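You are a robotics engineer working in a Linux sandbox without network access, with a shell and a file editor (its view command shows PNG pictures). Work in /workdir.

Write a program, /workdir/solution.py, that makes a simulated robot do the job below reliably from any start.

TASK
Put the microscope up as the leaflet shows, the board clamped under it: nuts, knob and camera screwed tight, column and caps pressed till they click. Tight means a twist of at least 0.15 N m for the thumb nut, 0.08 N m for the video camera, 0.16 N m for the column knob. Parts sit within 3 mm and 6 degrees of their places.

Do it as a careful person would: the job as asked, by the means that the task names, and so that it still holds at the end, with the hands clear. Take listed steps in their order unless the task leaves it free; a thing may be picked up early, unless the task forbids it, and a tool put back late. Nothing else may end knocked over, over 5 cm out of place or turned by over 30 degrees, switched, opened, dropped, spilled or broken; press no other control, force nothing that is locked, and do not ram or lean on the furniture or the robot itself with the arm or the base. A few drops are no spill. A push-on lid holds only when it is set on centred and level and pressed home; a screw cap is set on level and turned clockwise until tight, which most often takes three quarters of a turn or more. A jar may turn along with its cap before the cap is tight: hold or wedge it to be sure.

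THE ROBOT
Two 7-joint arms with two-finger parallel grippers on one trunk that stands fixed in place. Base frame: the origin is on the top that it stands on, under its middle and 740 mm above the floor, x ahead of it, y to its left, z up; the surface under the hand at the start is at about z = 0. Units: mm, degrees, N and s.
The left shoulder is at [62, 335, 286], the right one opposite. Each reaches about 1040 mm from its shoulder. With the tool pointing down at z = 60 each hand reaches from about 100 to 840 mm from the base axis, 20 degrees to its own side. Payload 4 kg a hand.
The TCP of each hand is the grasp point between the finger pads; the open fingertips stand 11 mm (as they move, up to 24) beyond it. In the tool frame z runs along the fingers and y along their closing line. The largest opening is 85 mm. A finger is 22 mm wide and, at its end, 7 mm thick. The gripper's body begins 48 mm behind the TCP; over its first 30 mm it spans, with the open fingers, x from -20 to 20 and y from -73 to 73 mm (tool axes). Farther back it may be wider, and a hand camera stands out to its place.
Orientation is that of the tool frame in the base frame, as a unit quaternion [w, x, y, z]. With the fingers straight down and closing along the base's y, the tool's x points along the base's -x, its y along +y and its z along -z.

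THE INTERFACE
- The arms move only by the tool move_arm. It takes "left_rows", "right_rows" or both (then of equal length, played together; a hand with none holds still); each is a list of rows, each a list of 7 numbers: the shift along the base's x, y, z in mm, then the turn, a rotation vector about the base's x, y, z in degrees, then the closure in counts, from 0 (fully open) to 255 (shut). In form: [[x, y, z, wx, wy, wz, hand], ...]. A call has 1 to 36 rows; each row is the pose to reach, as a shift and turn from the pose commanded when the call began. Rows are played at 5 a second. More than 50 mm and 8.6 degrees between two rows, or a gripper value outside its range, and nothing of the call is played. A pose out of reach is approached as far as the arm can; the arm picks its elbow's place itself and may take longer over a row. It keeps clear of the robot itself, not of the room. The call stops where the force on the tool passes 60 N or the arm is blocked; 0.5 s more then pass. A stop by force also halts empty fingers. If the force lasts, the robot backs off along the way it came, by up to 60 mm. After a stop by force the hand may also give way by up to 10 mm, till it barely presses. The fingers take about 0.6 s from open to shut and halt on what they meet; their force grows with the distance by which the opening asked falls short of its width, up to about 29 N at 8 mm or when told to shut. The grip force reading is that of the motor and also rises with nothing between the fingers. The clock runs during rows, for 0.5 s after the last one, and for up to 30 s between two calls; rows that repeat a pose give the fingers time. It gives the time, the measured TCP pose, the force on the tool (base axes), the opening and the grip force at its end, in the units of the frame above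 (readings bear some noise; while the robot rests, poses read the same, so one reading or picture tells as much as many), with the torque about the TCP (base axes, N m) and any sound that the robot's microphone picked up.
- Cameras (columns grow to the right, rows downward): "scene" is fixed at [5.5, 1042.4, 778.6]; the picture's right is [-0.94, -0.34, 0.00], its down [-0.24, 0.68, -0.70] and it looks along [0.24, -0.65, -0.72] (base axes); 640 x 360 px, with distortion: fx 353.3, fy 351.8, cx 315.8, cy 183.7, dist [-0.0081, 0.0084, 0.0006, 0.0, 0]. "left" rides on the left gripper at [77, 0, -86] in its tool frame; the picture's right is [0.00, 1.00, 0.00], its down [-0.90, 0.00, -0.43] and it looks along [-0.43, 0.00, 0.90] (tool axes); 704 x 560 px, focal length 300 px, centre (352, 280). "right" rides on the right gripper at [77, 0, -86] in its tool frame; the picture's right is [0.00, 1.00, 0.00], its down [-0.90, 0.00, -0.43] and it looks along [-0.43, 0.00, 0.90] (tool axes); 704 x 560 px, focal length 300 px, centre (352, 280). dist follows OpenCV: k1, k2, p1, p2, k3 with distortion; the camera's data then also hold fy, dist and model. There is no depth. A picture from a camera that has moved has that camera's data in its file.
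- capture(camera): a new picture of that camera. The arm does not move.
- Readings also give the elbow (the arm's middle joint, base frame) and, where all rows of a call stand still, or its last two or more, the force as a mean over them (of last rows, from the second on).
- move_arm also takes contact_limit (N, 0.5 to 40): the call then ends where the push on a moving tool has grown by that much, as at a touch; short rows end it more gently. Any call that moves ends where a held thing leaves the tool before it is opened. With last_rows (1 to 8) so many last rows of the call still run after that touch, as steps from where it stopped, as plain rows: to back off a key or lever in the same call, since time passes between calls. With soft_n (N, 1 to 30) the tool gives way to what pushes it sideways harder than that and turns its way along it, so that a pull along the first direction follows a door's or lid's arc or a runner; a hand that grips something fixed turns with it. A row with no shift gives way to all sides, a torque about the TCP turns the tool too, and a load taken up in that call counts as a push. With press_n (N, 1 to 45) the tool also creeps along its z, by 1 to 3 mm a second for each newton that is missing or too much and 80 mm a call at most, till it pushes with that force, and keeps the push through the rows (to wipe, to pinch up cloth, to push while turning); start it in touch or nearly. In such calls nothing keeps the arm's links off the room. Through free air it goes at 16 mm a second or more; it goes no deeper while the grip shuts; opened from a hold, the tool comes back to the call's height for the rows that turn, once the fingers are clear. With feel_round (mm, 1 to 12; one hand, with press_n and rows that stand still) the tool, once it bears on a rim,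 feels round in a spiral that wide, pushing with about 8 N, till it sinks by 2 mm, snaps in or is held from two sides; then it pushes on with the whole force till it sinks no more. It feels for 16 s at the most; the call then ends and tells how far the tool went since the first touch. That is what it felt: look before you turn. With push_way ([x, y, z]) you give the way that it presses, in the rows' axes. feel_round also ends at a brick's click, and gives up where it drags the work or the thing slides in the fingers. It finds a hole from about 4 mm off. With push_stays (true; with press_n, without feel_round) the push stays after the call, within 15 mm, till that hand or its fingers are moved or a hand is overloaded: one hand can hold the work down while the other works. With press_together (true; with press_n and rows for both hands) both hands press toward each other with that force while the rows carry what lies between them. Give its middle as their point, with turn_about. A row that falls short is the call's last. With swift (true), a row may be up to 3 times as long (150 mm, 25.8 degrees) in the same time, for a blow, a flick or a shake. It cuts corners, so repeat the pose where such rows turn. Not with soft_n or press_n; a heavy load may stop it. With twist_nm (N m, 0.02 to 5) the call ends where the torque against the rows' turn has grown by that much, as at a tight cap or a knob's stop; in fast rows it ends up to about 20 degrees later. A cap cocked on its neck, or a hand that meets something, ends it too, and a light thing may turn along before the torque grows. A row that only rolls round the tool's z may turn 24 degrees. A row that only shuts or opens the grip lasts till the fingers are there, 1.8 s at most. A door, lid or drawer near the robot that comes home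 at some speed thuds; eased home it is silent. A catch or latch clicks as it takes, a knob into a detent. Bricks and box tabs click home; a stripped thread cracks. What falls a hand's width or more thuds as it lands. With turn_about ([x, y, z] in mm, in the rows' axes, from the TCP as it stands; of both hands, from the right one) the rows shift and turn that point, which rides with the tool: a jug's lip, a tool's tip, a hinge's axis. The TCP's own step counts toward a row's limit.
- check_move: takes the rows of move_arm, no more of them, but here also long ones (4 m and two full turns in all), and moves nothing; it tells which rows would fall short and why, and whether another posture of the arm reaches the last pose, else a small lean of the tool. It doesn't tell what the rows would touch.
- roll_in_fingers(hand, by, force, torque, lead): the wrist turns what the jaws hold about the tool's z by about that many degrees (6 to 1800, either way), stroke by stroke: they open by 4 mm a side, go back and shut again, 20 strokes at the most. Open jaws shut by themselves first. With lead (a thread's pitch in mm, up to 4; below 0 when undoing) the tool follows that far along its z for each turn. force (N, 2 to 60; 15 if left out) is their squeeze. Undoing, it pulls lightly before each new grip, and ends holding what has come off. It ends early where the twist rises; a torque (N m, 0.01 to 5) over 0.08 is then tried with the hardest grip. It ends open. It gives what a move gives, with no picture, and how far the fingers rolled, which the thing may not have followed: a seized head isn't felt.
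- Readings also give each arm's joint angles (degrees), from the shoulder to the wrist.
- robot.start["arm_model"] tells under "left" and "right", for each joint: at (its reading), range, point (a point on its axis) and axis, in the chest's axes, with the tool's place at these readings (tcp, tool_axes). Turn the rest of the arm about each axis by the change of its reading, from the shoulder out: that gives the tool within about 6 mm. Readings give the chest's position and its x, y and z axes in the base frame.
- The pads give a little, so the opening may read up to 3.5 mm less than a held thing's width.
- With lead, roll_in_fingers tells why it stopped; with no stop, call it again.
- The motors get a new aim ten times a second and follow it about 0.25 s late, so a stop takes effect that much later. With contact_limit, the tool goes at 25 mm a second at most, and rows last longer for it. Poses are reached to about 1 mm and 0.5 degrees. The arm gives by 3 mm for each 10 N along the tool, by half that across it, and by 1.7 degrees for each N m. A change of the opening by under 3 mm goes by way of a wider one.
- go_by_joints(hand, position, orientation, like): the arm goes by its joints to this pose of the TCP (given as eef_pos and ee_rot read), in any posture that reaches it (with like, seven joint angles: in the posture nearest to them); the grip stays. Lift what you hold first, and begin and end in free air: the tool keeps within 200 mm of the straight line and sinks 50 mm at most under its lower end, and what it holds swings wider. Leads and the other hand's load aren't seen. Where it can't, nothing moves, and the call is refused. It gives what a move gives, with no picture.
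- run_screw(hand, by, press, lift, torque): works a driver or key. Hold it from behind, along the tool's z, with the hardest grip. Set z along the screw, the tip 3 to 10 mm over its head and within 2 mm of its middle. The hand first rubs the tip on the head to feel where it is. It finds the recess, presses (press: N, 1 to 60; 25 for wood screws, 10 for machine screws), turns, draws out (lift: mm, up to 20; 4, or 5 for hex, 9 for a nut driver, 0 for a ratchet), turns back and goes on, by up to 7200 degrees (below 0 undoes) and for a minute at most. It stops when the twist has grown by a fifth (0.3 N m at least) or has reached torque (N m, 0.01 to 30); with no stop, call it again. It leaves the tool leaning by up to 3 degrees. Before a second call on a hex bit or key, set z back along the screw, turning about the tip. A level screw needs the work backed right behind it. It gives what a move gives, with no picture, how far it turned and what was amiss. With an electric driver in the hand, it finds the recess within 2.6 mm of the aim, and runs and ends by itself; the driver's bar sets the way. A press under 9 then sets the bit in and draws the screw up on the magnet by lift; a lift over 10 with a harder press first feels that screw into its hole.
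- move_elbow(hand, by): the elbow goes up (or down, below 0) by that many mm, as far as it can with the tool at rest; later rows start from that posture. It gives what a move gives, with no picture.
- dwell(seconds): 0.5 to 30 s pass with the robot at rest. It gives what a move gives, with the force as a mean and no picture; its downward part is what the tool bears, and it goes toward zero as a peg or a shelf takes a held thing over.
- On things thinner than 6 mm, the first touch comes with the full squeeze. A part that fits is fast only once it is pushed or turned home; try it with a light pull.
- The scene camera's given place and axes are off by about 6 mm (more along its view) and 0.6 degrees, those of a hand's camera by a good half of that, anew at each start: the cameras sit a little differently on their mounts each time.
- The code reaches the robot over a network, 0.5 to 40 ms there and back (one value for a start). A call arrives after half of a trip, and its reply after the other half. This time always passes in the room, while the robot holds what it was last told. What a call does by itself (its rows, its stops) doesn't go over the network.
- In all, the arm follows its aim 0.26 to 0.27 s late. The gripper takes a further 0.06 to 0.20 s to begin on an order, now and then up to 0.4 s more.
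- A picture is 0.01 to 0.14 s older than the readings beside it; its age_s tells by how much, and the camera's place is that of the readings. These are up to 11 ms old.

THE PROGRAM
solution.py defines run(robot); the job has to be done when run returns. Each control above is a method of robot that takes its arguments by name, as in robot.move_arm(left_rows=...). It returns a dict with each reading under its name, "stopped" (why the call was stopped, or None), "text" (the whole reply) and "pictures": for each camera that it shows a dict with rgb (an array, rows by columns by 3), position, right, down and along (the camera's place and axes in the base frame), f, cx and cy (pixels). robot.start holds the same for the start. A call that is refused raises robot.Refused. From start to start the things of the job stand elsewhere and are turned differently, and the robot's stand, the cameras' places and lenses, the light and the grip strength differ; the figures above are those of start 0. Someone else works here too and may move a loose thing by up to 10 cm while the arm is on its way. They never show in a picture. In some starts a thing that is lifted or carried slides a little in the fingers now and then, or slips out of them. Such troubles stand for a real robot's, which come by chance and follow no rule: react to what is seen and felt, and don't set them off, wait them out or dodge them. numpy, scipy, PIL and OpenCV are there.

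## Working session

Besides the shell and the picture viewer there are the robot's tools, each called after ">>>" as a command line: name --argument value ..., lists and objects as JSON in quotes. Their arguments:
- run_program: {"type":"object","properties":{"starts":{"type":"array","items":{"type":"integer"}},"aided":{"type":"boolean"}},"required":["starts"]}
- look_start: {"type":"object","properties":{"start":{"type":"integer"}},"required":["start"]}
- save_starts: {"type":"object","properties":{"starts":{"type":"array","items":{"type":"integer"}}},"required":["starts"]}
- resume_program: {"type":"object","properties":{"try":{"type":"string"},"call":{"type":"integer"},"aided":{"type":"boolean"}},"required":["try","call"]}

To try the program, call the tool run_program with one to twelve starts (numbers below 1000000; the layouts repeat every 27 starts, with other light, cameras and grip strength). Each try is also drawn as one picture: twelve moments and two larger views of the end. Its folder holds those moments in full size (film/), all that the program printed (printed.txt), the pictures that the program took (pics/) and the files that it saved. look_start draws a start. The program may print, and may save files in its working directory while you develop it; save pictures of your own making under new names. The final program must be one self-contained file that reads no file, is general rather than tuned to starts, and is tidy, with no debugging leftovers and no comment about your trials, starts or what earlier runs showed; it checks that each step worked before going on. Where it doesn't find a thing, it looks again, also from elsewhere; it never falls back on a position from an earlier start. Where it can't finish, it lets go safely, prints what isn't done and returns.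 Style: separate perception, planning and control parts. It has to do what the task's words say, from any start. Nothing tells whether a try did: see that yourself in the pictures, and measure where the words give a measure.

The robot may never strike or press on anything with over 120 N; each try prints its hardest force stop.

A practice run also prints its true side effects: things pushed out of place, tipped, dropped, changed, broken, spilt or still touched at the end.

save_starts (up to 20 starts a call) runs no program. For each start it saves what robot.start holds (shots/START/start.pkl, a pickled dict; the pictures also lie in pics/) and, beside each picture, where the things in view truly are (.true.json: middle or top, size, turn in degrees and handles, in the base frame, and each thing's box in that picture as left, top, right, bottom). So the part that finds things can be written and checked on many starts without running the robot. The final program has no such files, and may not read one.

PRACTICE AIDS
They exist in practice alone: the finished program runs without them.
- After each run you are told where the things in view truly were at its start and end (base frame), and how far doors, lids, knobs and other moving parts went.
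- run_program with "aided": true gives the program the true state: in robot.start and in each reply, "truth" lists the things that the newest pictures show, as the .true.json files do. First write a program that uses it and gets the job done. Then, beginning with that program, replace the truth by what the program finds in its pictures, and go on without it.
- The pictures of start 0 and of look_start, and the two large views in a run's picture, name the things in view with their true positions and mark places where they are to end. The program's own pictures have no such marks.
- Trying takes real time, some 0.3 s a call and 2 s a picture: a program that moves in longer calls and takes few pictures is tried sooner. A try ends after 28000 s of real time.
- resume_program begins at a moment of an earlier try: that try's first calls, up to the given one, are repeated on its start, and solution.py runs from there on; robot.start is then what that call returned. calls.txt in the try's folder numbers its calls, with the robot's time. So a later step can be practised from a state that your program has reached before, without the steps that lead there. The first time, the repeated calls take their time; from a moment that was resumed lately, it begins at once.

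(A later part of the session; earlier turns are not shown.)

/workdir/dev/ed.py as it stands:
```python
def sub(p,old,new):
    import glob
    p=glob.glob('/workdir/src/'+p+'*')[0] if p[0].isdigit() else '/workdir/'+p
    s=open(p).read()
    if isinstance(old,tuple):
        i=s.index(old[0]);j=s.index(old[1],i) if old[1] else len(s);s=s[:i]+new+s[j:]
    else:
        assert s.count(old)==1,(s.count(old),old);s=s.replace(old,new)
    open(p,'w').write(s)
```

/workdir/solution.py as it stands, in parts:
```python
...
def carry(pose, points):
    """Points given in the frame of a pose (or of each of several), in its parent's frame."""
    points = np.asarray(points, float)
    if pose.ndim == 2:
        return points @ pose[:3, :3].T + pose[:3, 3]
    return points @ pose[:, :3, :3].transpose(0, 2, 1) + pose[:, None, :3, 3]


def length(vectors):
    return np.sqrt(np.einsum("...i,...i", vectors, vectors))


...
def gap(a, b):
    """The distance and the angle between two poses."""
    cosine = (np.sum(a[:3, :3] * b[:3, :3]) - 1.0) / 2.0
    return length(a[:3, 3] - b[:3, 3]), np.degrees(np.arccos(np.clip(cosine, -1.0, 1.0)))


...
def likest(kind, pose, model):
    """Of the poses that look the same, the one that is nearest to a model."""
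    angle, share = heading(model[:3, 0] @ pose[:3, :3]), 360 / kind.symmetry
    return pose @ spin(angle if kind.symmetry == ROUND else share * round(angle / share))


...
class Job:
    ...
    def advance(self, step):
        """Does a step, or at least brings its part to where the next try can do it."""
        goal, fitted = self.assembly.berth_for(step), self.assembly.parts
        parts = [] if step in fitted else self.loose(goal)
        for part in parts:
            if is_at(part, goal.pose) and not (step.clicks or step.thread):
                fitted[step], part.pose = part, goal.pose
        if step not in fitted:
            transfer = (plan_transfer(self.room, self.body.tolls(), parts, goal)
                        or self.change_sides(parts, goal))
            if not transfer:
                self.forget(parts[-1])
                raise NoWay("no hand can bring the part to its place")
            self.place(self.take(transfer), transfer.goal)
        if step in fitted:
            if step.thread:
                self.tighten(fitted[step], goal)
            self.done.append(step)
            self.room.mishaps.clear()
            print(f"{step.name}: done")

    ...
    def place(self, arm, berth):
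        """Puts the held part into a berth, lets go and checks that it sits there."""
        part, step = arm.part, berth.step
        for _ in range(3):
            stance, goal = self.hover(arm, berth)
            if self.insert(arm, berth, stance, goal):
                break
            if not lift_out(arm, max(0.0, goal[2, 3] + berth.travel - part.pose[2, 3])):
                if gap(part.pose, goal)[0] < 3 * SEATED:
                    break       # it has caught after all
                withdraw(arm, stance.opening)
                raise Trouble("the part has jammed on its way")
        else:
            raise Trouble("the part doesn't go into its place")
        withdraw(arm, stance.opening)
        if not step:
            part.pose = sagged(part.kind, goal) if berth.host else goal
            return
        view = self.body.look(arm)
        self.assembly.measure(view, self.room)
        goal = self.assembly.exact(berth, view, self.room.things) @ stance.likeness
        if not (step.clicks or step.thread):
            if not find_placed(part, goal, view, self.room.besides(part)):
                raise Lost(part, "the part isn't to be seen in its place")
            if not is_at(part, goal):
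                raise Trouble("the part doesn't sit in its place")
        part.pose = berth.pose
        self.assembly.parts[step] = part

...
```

```bash
cd /workdir; cat src/27_track.py; cat mk
```

```text
IN_FINGERS = np.array([0.35, 0.3, 3.0, 1.0, 6.0, 1.0])
ROLLING = np.array([0.35, 0.3, 3.0, 6.0, 6.0, 6.0])
PLAY = np.array([1.0, 1.0, 0.15, 0.3, 0.3, 1.5])
ASKEW = np.array([1.0, 1.0, 1.0, 2.0, 2.0, 5.0])
IN_SOCKET = np.array([0.1, 0.1, 0.1, 2.0, 3.0, 4.0])
SOCKET_PIVOT = 7.0 * Z
CHANCE, RECOGNISED = 0.18, 0.3     # marks of agreement between a thing and a picture


def likest(kind, pose, model):
    """Of the poses that look the same, the one that is nearest to a model."""
    angle, share = heading(model[:3, 0] @ pose[:3, :3]), 360 / kind.symmetry
    return pose @ spin(angle if kind.symmetry == ROUND else share * round(angle / share))


def rolled_level(thing):
    """The thing; if it is round, turned about its axis so that its grip lies level."""
    roll = heading(thing.pose[2]) if thing.kind.symmetry == ROUND else 0.0
    return Thing(thing.kind, thing.pose @ spin(roll))


def mark_in(things, view, screens):
    """How well one view agrees with some things, of which it may show little."""
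    marks, shares = np.transpose([
        Pattern(thing, view.eye, 150,
                [other for other in (*things, *screens) if other is not thing])
        .match(thing.pose, view, wary=False) for thing in things])
    weights = shares * [thing.kind.radius for thing in things] + 1e-6
    return float(np.average(marks, weights=weights) * min(1.0, shares.sum() / 0.2))


def adopt_best(thing, trials, view, screens, enough=RECOGNISED):
    """Gives a thing the pose of the best trial if that is good enough; the first is favoured."""
    marks = np.array([mark_in([trial], view, screens) for trial in trials])
    marks[1:] *= 0.88
    if marks.max() < enough:
        return False
    thing.pose = likest(thing.kind, trials[marks.argmax()].pose, thing.pose)
    return True


def sagged(kind, pose):
    """The pose into which a lopsided part tips when it is let go in a socket."""
    return pose @ turned_about(SOCKET_PIVOT, np.clip(np.cross(Z, kind.centre), -3.5, 3.5))


def find_placed(part, pose, view, screens):
    """Measures a part that has been let go at about a pose. False if the view doesn't show it."""
    pivot = pose @ shift(*SOCKET_PIVOT)
    trials = [Thing(part.kind, start) for start in (pose, sagged(part.kind, pose), pose, part.pose)]
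    for trial in trials[:2]:
        fit([trial], [view], IN_SOCKET, (10, 5, 3, 2), pivot, screens)
    for trial in trials[2:]:
        fit([trial], [view], ASKEW, (6, 3, 2), screens=screens)
    trials[:2] = [max(trials[:2], key=lambda trial: mark_in([trial], view, screens))]
    return adopt_best(part, trials, view, screens, (CHANCE + RECOGNISED) / 2)


def find_again(thing, view, table, others):
    """Measures a loose thing from close by, though it may have been moved. False if it is gone."""
    kind, level = thing.kind, thing.pose[2, 2] > 0.9999
    if kind is LAMP and is_upright(thing.pose):
        return find_placed(thing, thing.pose, view, others)
    trials = [Thing(kind, turned_about(thing.centre, angle * Z) @ thing.pose)
              for angle in ((0, 180) if kind.symmetry == 1 else (0,))]
    rests = [shift(*-thing.pose[:2, 3]) @ thing.pose] + kind.found_lying * kind.usual_rests
    trials += [found for found, mark in Finder([view], table).find(kind, 1, others, rests)
               if mark > CONVINCING and length(found.centre - thing.centre) < 140]
    for trial in trials:
        if kind is SCREEN and gap(trial.pose, thing.pose)[1] > 90:
            trial.pose = trial.pose @ spin(180)     # from above its two faces can't be told apart
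        fit([trial], [view], ON_TABLE, (10, 5), screens=others)
        fit([trial], [view], ON_TABLE if level else LEANING, (3, 2), screens=others)
    seen = adopt_best(thing, trials, view, others)
    afloat, ray = -sunk_by(thing, others), thing.centre - view.eye
    if seen and not level and 0 < afloat < 4:       # a single view tells little of the distance
        thing.pose = shift(*ray * afloat / max(-ray[2], length(ray) / 2)) @ thing.pose
    return seen


def find_held(thing, view, tool, opening):
    """Measures how a thing sits in the fingers, in which it may have sunk or swung."""
    frame = tool @ shift(z=fingertip(opening) - 7)
    frame = frame @ spin(heading(frame[2, [2, 0]]), 1)
    slides = np.array([frame @ shift(z=-drop) @ spin(swing, 1)
                       for drop in np.arange(0, 25, 1.0) for swing in np.arange(-60, 61, 2.0)])
    poses = slides @ inverse(frame) @ thing.pose
    merits = Pattern(thing, view.eye, 100).match(poses, view, wary=False)
    best = np.argsort(-merits[0] * np.sqrt(merits[1]))[:3]
    trials = [Thing(thing.kind, pose) for pose in (thing.pose, *poses[best])]
    by_round_head = thing.kind is LAMP and opening > 15
    for trial in trials:
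        fit([trial], [view], ROLLING if by_round_head else IN_FINGERS, (7, 5, 3, 2, 2), frame)
    return adopt_best(thing, trials, view, ())


def ledges(things, near):
    """The rough heights of the level faces round a place on which something could lie."""
    faces = [thing.points[thing.kind.skin[1] @ thing.pose[2, :3] > 0.9]
             for thing in things if thing.kind is not ROBOT_STAND]
    points = np.concatenate(faces)
    points = points[length((points - near)[:, :2]) < 220]
    heights, counts = np.unique(np.round(points[thinned(points, 8.0), 2] / 14), return_counts=True)
    return sorted({0.0, *14 * heights[counts > 8]})


def laid_flat(thing, others):
    """A copy of a thing that rests squarely on what is under it."""
    kind = thing.kind
    rest = min((alike for rest in kind.rests for alike in rest @ kind.likenesses),
               key=lambda rest: angle_between(rest[2, :3], thing.pose[2, :3]))
    up = thing.pose[:3, :3] @ rest[2, :3]
    righting = unit(np.cross(up, Z)) * angle_between(up, Z)
    flat = Thing(kind, turned_about(thing.centre, righting) @ thing.pose)
    bottom = flat.pose[2, 3] - rest[2, 3]
    heights = flat.heights_under(np.concatenate([other.points for other in others]), -2.0)
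    return Thing(kind, shift(z=heights[heights < bottom + 9].max(initial=0.0) - bottom) @ flat.pose)


def sunk_by(thing, others):
    """How far a thing reaches into the table or into others; below zero if it floats."""
    points = thing.points
    depths = [solid.depth_of(carry(inverse(other.pose), points)).max()
              for other in others for solid in other.kind.solids]
    return max(-points[:, 2].min(), *depths)


def find_fallen(kind, views, room, near, guesses, within=np.inf):
    """Things of a kind with their agreements, however and on whatever they lie; the best first."""
    if not views:
        return []
    others, finder = room.things, Finder(views, room.table, anywhere=True)
    rests = [shift(z=height) @ rest for rest in kind.rests for height in ledges(others, near)]
    twins = [other for other in others if other.kind is kind]
    finder.keep_to(near, within + kind.radius)
    things = finder.candidates(kind, 10, twins, rests + kind.usual_rests)
    found = []
    for thing in things + [Thing(kind, pose) for pose in guesses]:
        fit([thing], views, ANYHOW, (10, 6, 4, 2), screens=others)
        flat = laid_flat(thing, others)
        fit([flat], views, ON_TABLE, (4, 2), screens=others)
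        for trial, trust in ((flat, 1.0), (thing, 0.9)):
            if not any(overlap(trial, other, filled=other in twins) for other in others):
                own = best_views(trial, views, 4)
                mark = trust * np.mean([mark_in([trial], view, others) for view in own])
                mark *= np.interp(abs(sunk_by(trial, others)), (1, 5), (1, 0.7))
                extent = np.mean([len(outline([trial], view, others)[0]) for view in own])
                found.append(((mark - CHANCE) * extent, rolled_level(trial), mark))
    return [(thing, mark) for _, thing, mark in sorted(found, key=lambda entry: -entry[0])
            if mark > CHANCE and length(thing.centre - near) < within]


class Assembly:
    """The foot and the parts that have been fitted to it."""

    def __init__(self, foot):
        self.foot, self.parts = foot, {}

    @property
    def things(self):
        return [self.foot, *self.parts.values()]

    def berth_for(self, step):
        host = next(thing for thing in self.things if thing.kind is step.host)
        return Berth(step.kind, step.place, host, step.travel, step)

    def move_to(self, pose):
        motion = pose @ inverse(self.foot.pose)
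        for thing in self.things:
            thing.pose = motion @ thing.pose

    def measure(self, view, room):
        """Brings the pose of the whole up to date. False if the view doesn't show it."""
        others = [thing for thing in room.things if thing not in self.things]
        found = Finder([view], room.table).find(FOOT, 1, [])
        last, trials = self.foot.pose, []
        for pose in [last] + [foot.pose for foot, _ in found[:2] if max(gap(foot.pose, last)) > 4]:
            self.move_to(pose)
            fit(self.things, [view], ON_TABLE, (8, 4, 2), screens=others)
            mark = mark_in(self.things, view, others)
            trials.append((0.8 * mark if trials else mark, self.foot.pose))
        mark, pose = max(trials, key=lambda trial: trial[0])
        self.move_to(pose if mark > RECOGNISED else last)
        return mark > RECOGNISED

    def exact(self, berth, view, screens):
        """A berth's pose as a view shows it, with the play of its host."""
        if not berth.host or berth.host is self.foot:
            return berth.pose
        family = [berth.host] + [part for step, part in self.parts.items()
                                 if step.host is berth.host.kind and step.kind is SPACER]
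        copies = [replace(thing) for thing in family]
        fit(copies, [view], PLAY, (6, 3, 2), shift(z=berth.travel) @ berth.pose,
            [thing for thing in screens if thing not in family])
        return copies[0].pose @ berth.place


def is_at(part, pose):
    """Whether a part sits at a pose, as nearly as its play lets it."""
    kind, pose = part.kind, likest(part.kind, pose, part.pose)
    off = (part.centre - carry(pose, kind.centre)) / (kind.wobble, kind.wobble, 1)
    return length(off) < 2.4 and gap(part.pose, pose)[1] < 5 * kind.wobble
#!/bin/bash
# mk [resume state file] [stop at step]
cd /workdir; { cat src/[0-9]*.py; echo; echo "RESUME='${1:+/workdir/runs/}$1';STOP_AT='$2';DROP=${DROP:-0};TMAX=${TMAX:-2900}"; cat dev/trace.py; } > solution.py; python -c "import solution" && python -m pyflakes solution.py 2>/dev/null | grep -v "imported but"
true
```

```bash
cd /workdir; cat src/10_kit.py
```

```text
# ======================================================================================
# The kit: shapes of the parts and the leaflet's steps
# ======================================================================================

@dataclass(frozen=True, eq=False)
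class Grip:
    """Two opposite faces by which a part can be held; they face along the y of the frame."""
    frame: np.ndarray
    width: float
    breadth: float
    low: float
    high: float
    cost: float = 0.0


ACROSS_X, ACROSS_Y = spin(90), np.eye(4)


def by_ends(height, breadth):
    """The grip on a part's top and bottom, for when it has fallen on its side."""
    return Grip(shift(z=height / 2) @ spin(90, 0), height, breadth, -breadth / 2, breadth / 2, 1.0)


@dataclass(eq=False)
class Kind:
    """A sort of thing. Its frame has z up and the origin at the bottom, as it sits when fitted."""
    name: str
    solids: list
    grips: tuple = ()
    symmetry: int = 1               # how many turns about z leave it the same
    finger_floor: float = 1.0       # when it is in its place, fingertips stay above this height
    found_at: float = 0.0           # the height of the stand on which it is laid out
    found_lying: bool = False
    reversible: bool = False        # whether it is the same upside down
    wobble: float = 1.0             # how many times more than other parts it can lean in its place

    @cached_property
    def corners(self):
        return np.concatenate([solid.rings.reshape(-1, 3) for solid in self.solids])

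    @cached_property
    def centre(self):
        """The centre of gravity."""
        low, high = self.corners.min(0), self.corners.max(0)
        points = low + (high - low) * lattice(*[np.arange(0.02, 1, 0.04)] * 3)
        return points[self.contains(points)].mean(0)

    @cached_property
    def radius(self):
        return length(self.corners - self.centre).max()

    @cached_property
    def likenesses(self):
        return spin(np.arange(self.symmetry) * 360 / self.symmetry)

    def contains(self, points, without=None):
        return np.any([np.zeros(len(points), bool)]
                      + [solid.depth_of(points) > 0 for solid in self.solids
                         if solid is not without], 0)

    @cached_property
    def edges(self):
        """Samples along the edges: each a point, the edge's direction and its faces' normals."""
        spacing, samples = max(1.2, self.radius / 40), []
        for solid in self.solids:
            start, end, first, second = solid.edges.transpose(1, 0, 2)
            counts = np.maximum(1, np.round(length(end - start) / spacing).astype(int))
            share = np.concatenate([(np.arange(count) + 0.5) / count for count in counts])
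            start, end, first, second = np.repeat(solid.edges, counts, 0).transpose(1, 0, 2)
            points = start + (end - start) * share[:, None]
            outer, one, other = (self.contains(points + 0.15 * way, without=solid)
                                 for way in (first + second, first - second, second - first))
            real = np.where(outer, one != other, ~one & ~other)
            samples.append(np.stack([points, unit(end - start), first, second], 1)[real])
        return np.concatenate(samples)

    @cached_property
    def skin(self):
        """Points on the outer surface, their normals and their colours."""
        spacing = np.clip(self.radius / 25, 2.5, 8.0)
        patches = [solid.skin(spacing) for solid in self.solids]
        points, normals = (np.concatenate(part) for part in zip(*patches))
        colours = np.repeat([solid.colour for solid in self.solids], [len(p) for p, _ in patches])
        bare = np.flatnonzero(~self.contains(points + 0.1 * normals))
        kept = bare[thinned(points[bare] + 0.4 * spacing * normals[bare], 0.7 * spacing)]
        return points[kept], normals[kept], colours[kept]

    @cached_property
    def skin_tree(self):
        return cKDTree(self.skin[0])

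    @cached_property
    def off_edges(self):
        """Which points of the skin lie far enough from the sharp edges to show their colour."""
        sharp = np.sum(self.edges[:, 2] * self.edges[:, 3], 1) < 0.8
        return cKDTree(self.edges[sharp, 0]).query(self.skin[0])[0] > max(1.5, self.radius / 40)

    @cached_property
    def rests(self):
        """The different poses in which it can lie on a level surface at height zero."""
        hull, rests = ConvexHull(self.corners), []
        for corners, plane in zip(self.corners[hull.simplices], hull.equations):
            down, sides = plane[:3], np.roll(corners, -1, 0) - corners
            inward = unit(np.cross(sides, self.centre - corners)) @ down
            alike = self.likenesses[:, :3, :3] @ -down
            if self.reversible and down[2] > 0.9:
                continue
            if ((inward.min() > -0.02 or inward.max() < 0.02)
                    and all(angle_between(alike, rest[2, :3]).min() > 12 for rest in rests)):
                axis = unit(np.cross(down, -Z)) if abs(down[2]) < 0.9999 else X
                rests.append(shift(z=-plane[3]) @ turn(axis * angle_between(down, -Z)))
        return rests

    @cached_property
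    def usual_rests(self):
        if self.found_lying:
            return [shift(z=height) @ rest for rest in self.rests if abs(rest[2, 1]) > 0.95
                    for height in {0.0, self.found_at}]
        return [shift(z=self.found_at)]


ROUND = 24


def sleeve(colour, height, width=36, x=0.0, holes=()):
    """A block that slides over the column."""
    return box(colour, width, 28, 0, height, x=x, corner=3,
               holes=[box(colour, 24.6, 16.6, 0, height), *holes])


def socket(width, depth, low, high, x, y):
    """A socket with a chamfered mouth for a bar of the given section."""
    hole = tapered("pale", [(low, width + 0.6, depth + 0.6), (high - 3, width + 0.6, depth + 0.6),
                            (high, width + 4, depth + 4)], x, y)
    return box("pale", width + 8.8, depth + 8.8, low, high, x, y, holes=[hole])


def ring_on_sleeve(name, colour, height, outside, inside, thickness):
    solids = [sleeve(colour, height), box(colour, 18, 56 - inside / 2 - 2, 0, thickness,
                                          y=-41 + inside / 4),
              disc(colour, outside, 0, thickness, y=-70,
                   holes=[disc(colour, inside, 0, thickness, y=-70)])]
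    link = 56 - outside / 2
    return Kind(name, solids, (Grip(shift(y=-14 - link / 2) @ ACROSS_X, 18, link - 4, 0, thickness),
                               Grip(ACROSS_X, 36, 22, 0, height), by_ends(height, 28),
                               Grip(ACROSS_Y, 28, 30, thickness + 1, height, 1.0)))


def screen_solids(low):
    return [box("dark", 40, 10, low, low + 16), box("dark", 128, 13, low + 16, low + 96),
            box("glass", 116, 0.4, low + 22, low + 90, y=-6.5)]


BOTH = (1, -1)
FOOT = Kind("foot", [
    box("pale", 200, 150, 2, 14, corner=10), socket(24, 16, 14, 38.5, 0, 55),
    *(socket(12, 12, 14, 30.5, 85 * side, -15) for side in BOTH),
    *(lathe("metal", [(14, 6), (38.5, 6), (40, 4)], shift(42 * side, -15)) for side in BOTH),
    *(disc("metal", 5.5, 14, 22.5, 72.5 * side, -57) for side in BOTH)])
STAGE = Kind("stage plate", [
    box("blue", 116, 54, 0, 8, holes=[disc("blue", 7.2, 0, 8, 42 * side) for side in BOTH]),
    *(box("blue", width, depth, 8, high, x * right, y * back) for right in BOTH for back in BOTH
      for width, depth, high, x, y in ((24, 2.5, 12, 44, 10), (2, 8, 11, 27.6, 12.5),
                                       (8.6, 2, 11, 22.3, 15.5)))],
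    (Grip(ACROSS_Y, 54, 60, 0, 8), Grip(ACROSS_Y, 54, 116, 0, 8, 2.0),
     *(Grip(shift(44 * side), 22.5, 24, 8, 12, 5.0) for side in BOTH),
     Grip(ACROSS_X, 57.2, 33, 8, 11, 6.0)), symmetry=2)
BOARD = Kind("logic board", [
    box("green", 52, 28, 0, 4), box("metal", 16, 15.6, 4, 5, -11, 4.2)],
    (Grip(ACROSS_Y, 28, 22, 0, 4),), finger_floor=0.4, found_at=12)
CLAMP = Kind("board clamp", [
    box("red", 26, 16, 0, 10, holes=[disc("red", 7.3, 0, 10)]), box("red", 7, 8, 4.5, 10, -16.5)],
    (Grip(ACROSS_Y, 16, 26, 0, 10), Grip(shift(-3.5) @ ACROSS_X, 33, 8, 4.5, 10, 2.0),
     by_ends(10, 16)), finger_floor=4.3)
NUT = Kind("thumb nut", [
    disc("brass", 14, 0, 3), disc("brass", 24.3, 3, 12.5, holes=[disc("brass", 6, 3, 12.5)])],
    (Grip(ACROSS_Y, 24.3, 2, 3, 12.5), by_ends(12.5, 12)), symmetry=ROUND, finger_floor=2.5)
CAP = Kind("dimmer cap", [disc("dark", 21.6, 0, 15), disc("orange", 16.5, 15, 16)],
           (Grip(ACROSS_Y, 21.6, 2, 0, 15), by_ends(16, 14)), symmetry=ROUND, finger_floor=3.5)
COLUMN = Kind("column", [
    tapered("metal", [(0, 21, 13), (2, 24, 16), (149.5, 24, 16), (153, 19.6, 11.6)]),
    box("metal", 36, 15.8, 24.3, 30), disc("metal", 7.8, 153, 162)],
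    (Grip(ACROSS_X, 24, 16, 45, 120), Grip(ACROSS_Y, 16, 24, 60, 140)), symmetry=2, finger_floor=32,
    found_lying=True)
SPACER = Kind("column spacer", [sleeve("red", 24)],
              (Grip(ACROSS_X, 36, 22, 0, 24), Grip(ACROSS_Y, 28, 30, 0, 24), by_ends(24, 28)),
              symmetry=2, finger_floor=3, reversible=True)
RING_LIGHT = ring_on_sleeve("ring light", "cream", 24, 58, 38, 10)
LENS_ARM = ring_on_sleeve("lens arm", "dark", 30, 46, 30.6, 14)
BRACKET = Kind("screen bracket", [sleeve("grey", 20, 134, 49, [box("grey", 41, 10.8, 0, 20, 88)])],
               (Grip(shift(40), 28, 110, 0, 20), by_ends(20, 28)), finger_floor=3, reversible=True)
KNOB = Kind("column knob", [disc("dark", 19.5, 0, 11), disc("dark", 31.5, 11, 23)],
            (Grip(ACROSS_Y, 31.7, 2, 11, 23), by_ends(23, 16)), symmetry=ROUND, finger_floor=8)
LENS = Kind("zoom lens", [
    disc("dark", 30, 0, 32), disc("dark", 40, 32, 70.5), disc("metal", 24, 70.5, 75.7),
    disc("glass", 17.5, 75.7, 76)],
    (Grip(ACROSS_Y, 40, 2, 33, 70), Grip(ACROSS_Y, 30, 2, 1, 31, 2.0), by_ends(76, 20)),
    symmetry=ROUND, finger_floor=36)
VIDEO = Kind("video camera", [
    disc("metal", 38, 0, 5), disc("blue", 40.5, 5, 40), disc("dark", 28, 40, 40.3)],
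    (Grip(ACROSS_Y, 41.4, 2, 5, 39), by_ends(40.3, 30)), symmetry=ROUND, finger_floor=10)
SCREEN = Kind("screen", screen_solids(0), (Grip(ACROSS_Y, 14, 128, 20, 96),), finger_floor=25,
              wobble=2.5)
LAMP_HEAD = shift(-11.3, 0, 68.5) @ spin(-120, 1)
LAMP = Kind("side lamp", [
    tapered("dark", [(0, 10, 10), (1.5, 12, 12), (38, 12, 12)]), disc("metal", 4.8, 38, 58.5),
    rod("metal", (0, 0, 58), (-6.6, 0, 68.4), 4.8),
    lathe("metal", [(0, 9), (5, 18), (20, 18)], LAMP_HEAD)],
    (Grip(ACROSS_X, 12, 12, 19, 38), Grip(ACROSS_Y, 12, 12, 19, 38),
     *(Grip(LAMP_HEAD @ spin(roll), 18, 2, 5, 20, 4.0) for roll in (0, -20, 20, 90))),
    finger_floor=19, found_at=4, found_lying=True, wobble=1.7)

RACK = Kind("rack", [box("pale", 270, 55, 0, 4.5, x=-65, corner=5), box("pale", 51, 21, 4.5, 22),
                     *(socket(12, 12, 4.5, 20.5, x, 0) for x in (-110, -170))])
SCREEN_IN_RACK = shift(z=7)
FULL_RACK = Kind("screen in its rack", RACK.solids + screen_solids(SCREEN_IN_RACK[2, 3]))
BOARD_STAND = Kind("board stand", [box("pale", 70, 50, 0, 4, corner=5),
                                   box("pale", 36, 16, 4, 12)])
LEAFLET = Kind("leaflet", [
    box("paper", 420, 192, 0, 3, y=96),
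    Solid("paper", [(z, rectangle(420, 3)) for z in (0, 304)], shift(0, 2, 1) @ spin(-30, 0))])
ROBOT_STAND = Kind("robot's stand", [
    disc("grey", 98, 0, 87), box("dark", 190, 47, 87, 106, x=-20),
    rod("grey", (-5, 0, 100), (-185, 0, 770), 42),
    *(disc("pale", 98, 0, 335, 60, 330 * side) for side in BOTH)])

COMES_WITH = {FULL_RACK: [(RACK, np.eye(4)), (SCREEN, SCREEN_IN_RACK)],
              BOARD: [(BOARD, np.eye(4)), (BOARD_STAND, shift(z=-BOARD.found_at))]}
LAID_OUT = {LEAFLET: 2, FOOT: 1, FULL_RACK: 1, STAGE: 1, COLUMN: 1, BRACKET: 1, RING_LIGHT: 1,
            LENS_ARM: 1, BOARD: 1, LENS: 1, VIDEO: 1, LAMP: 2, SPACER: 2, CLAMP: 2, KNOB: 1,
            NUT: 2, CAP: 2}


@dataclass(frozen=True)
class Thread:
    run: float              # how far the part sinks from the thread's start until it is tight
    turns: float
    twist: float            # N m, what counts as tight
    press: float = 0.0      # N, to wedge a counterpart that would otherwise turn along

    def depth_after(self, turns):
        return self.run * min(turns / self.turns, 1.0)

    def twist_after(self, turns):
        """The twist at which to stop, with a margin that shrinks as the thread runs out."""
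        margin = np.interp(turns - self.turns, (-1.5, -0.4, 1.0), (1.8, 1.4, 1.07))
        return self.twist * float(margin)


@dataclass(frozen=True, eq=False)
class Step:
    """A part goes straight down into a place on its host."""
    name: str
    kind: Kind
    host: Kind
    place: np.ndarray       # in the host's frame; for a screwed part, the start of its thread
    travel: float           # from where part and host can first meet down to the place
    clicks: bool = False
    thread: Thread = None


def on_column(name, kind, height):
    return [Step(name, kind, COLUMN, shift(z=height), 162 - height)]


def pair(kind, x, y, z, travel, **fastening):
    return [Step(f"{side} {kind.name}", kind, FOOT, shift(sign * x, y, z) @ spin(90 - 90 * sign),
                 travel, **fastening) for side, sign in (("right", 1), ("left", -1))]


# The leaflet's order; the steps within one phase don't depend on each other.
PHASES = [
    [Step("stage plate", STAGE, FOOT, shift(0, -15, 14), 26)],
    [Step("logic board", BOARD, STAGE, shift(z=8), 3)],
    pair(CLAMP, 42, -15, 22, 18),
    pair(NUT, 42, -15, 38, 2, thread=Thread(6, 6, 0.15)),
    pair(CAP, 72.5, -57, 14, 9, clicks=True),
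    [Step("column", COLUMN, FOOT, shift(0, 55, 14), 24.5, clicks=True)],
    on_column("lower spacer", SPACER, 30),
    on_column("ring light", RING_LIGHT, 54),
    on_column("lens arm", LENS_ARM, 78),
    on_column("upper spacer", SPACER, 108),
    on_column("screen bracket", BRACKET, 132),
    [Step("column knob", KNOB, COLUMN, shift(z=159.5), 2.5, thread=Thread(7, 6, 0.16))],
    [Step("zoom lens", LENS, LENS_ARM, shift(0, -70, -18), 32)],
    [Step("video camera", VIDEO, LENS, shift(z=74.5), 1.5,
          thread=Thread(3.5, 2.85, 0.08, press=16))],
    [*pair(LAMP, 85, -15, 14, 16.5), Step("screen", SCREEN, BRACKET, shift(88, 0, 4), 16)],
]
STEPS = [step for phase in PHASES for step in phase]


def steps_with(kind):
    return [step for step in STEPS if step.kind is kind]


def place_on_foot(step):
    host = np.eye(4) if step.host is FOOT else place_on_foot(steps_with(step.host)[0])
    return host @ step.place
```

```bash
cd /workdir; python - <<'E'
exec(open('dev/ed.py').read())
sub('27','''def is_at(part, pose):
    """Whether a part sits at a pose, as nearly as its play lets it."""
    kind, pose = part.kind, likest(part.kind, pose, part.pose)
    off = (part.centre - carry(pose, kind.centre)) / (kind.wobble, kind.wobble, 1)
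    return length(off) < 2.4 and gap(part.pose, pose)[1] < 5 * kind.wobble''',
'''def is_at(part, pose, travel):
    """Whether a part sits at a pose, as nearly as its play lets it.

    It can neither sink into its seat nor lean on a long guide, so such readings count for less."""
    kind, pose = part.kind, likest(part.kind, pose, part.pose)
    off = part.centre - carry(pose, kind.centre)
    off /= (kind.wobble, kind.wobble, 1 if off[2] > 0 else 2.5)
    return length(off) < 2.4 and gap(part.pose, pose)[1] < (9 if travel > 20 else 5 * kind.wobble)''')
sub('50','is_at(part, goal.pose) and','is_at(part, goal.pose, goal.travel) and')
sub('50','is_at(part, goal):','is_at(part, goal, berth.travel):')
E
cat src/[0-9]*.py > solution.py; python -c "import solution"; python -m pyflakes solution.py; awk 'length>100' solution.py | head; grep -n "open(\|pickle\|imwrite\|savez\|import " solution.py; cp solution.py /tmp/final_40.py; rm -rf /tmp/src_40; cp -r src /tmp/src_40
python -c "
for l in [1,2,3,6,7,12,13,14,19,21]: print(1026+l, (1026+l)%27, end='; ')"; df -h /workdir | tail -1
```

```text
7:import itertools
8:from dataclasses import dataclass, field, replace
9:from functools import cache, cached_property, lru_cache
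11:import cv2
12:import numpy as np
13:from scipy.spatial import ConvexHull, cKDTree
14:from scipy.spatial.transform import Rotation
1027 1; 1028 2; 1029 3; 1032 6; 1033 7; 1038 12; 1039 13; 1040 14; 1045 19; 1047 21; /dev/vda        252G  9.3G   72G  12% /
python3.13: No module named pyflakes
```

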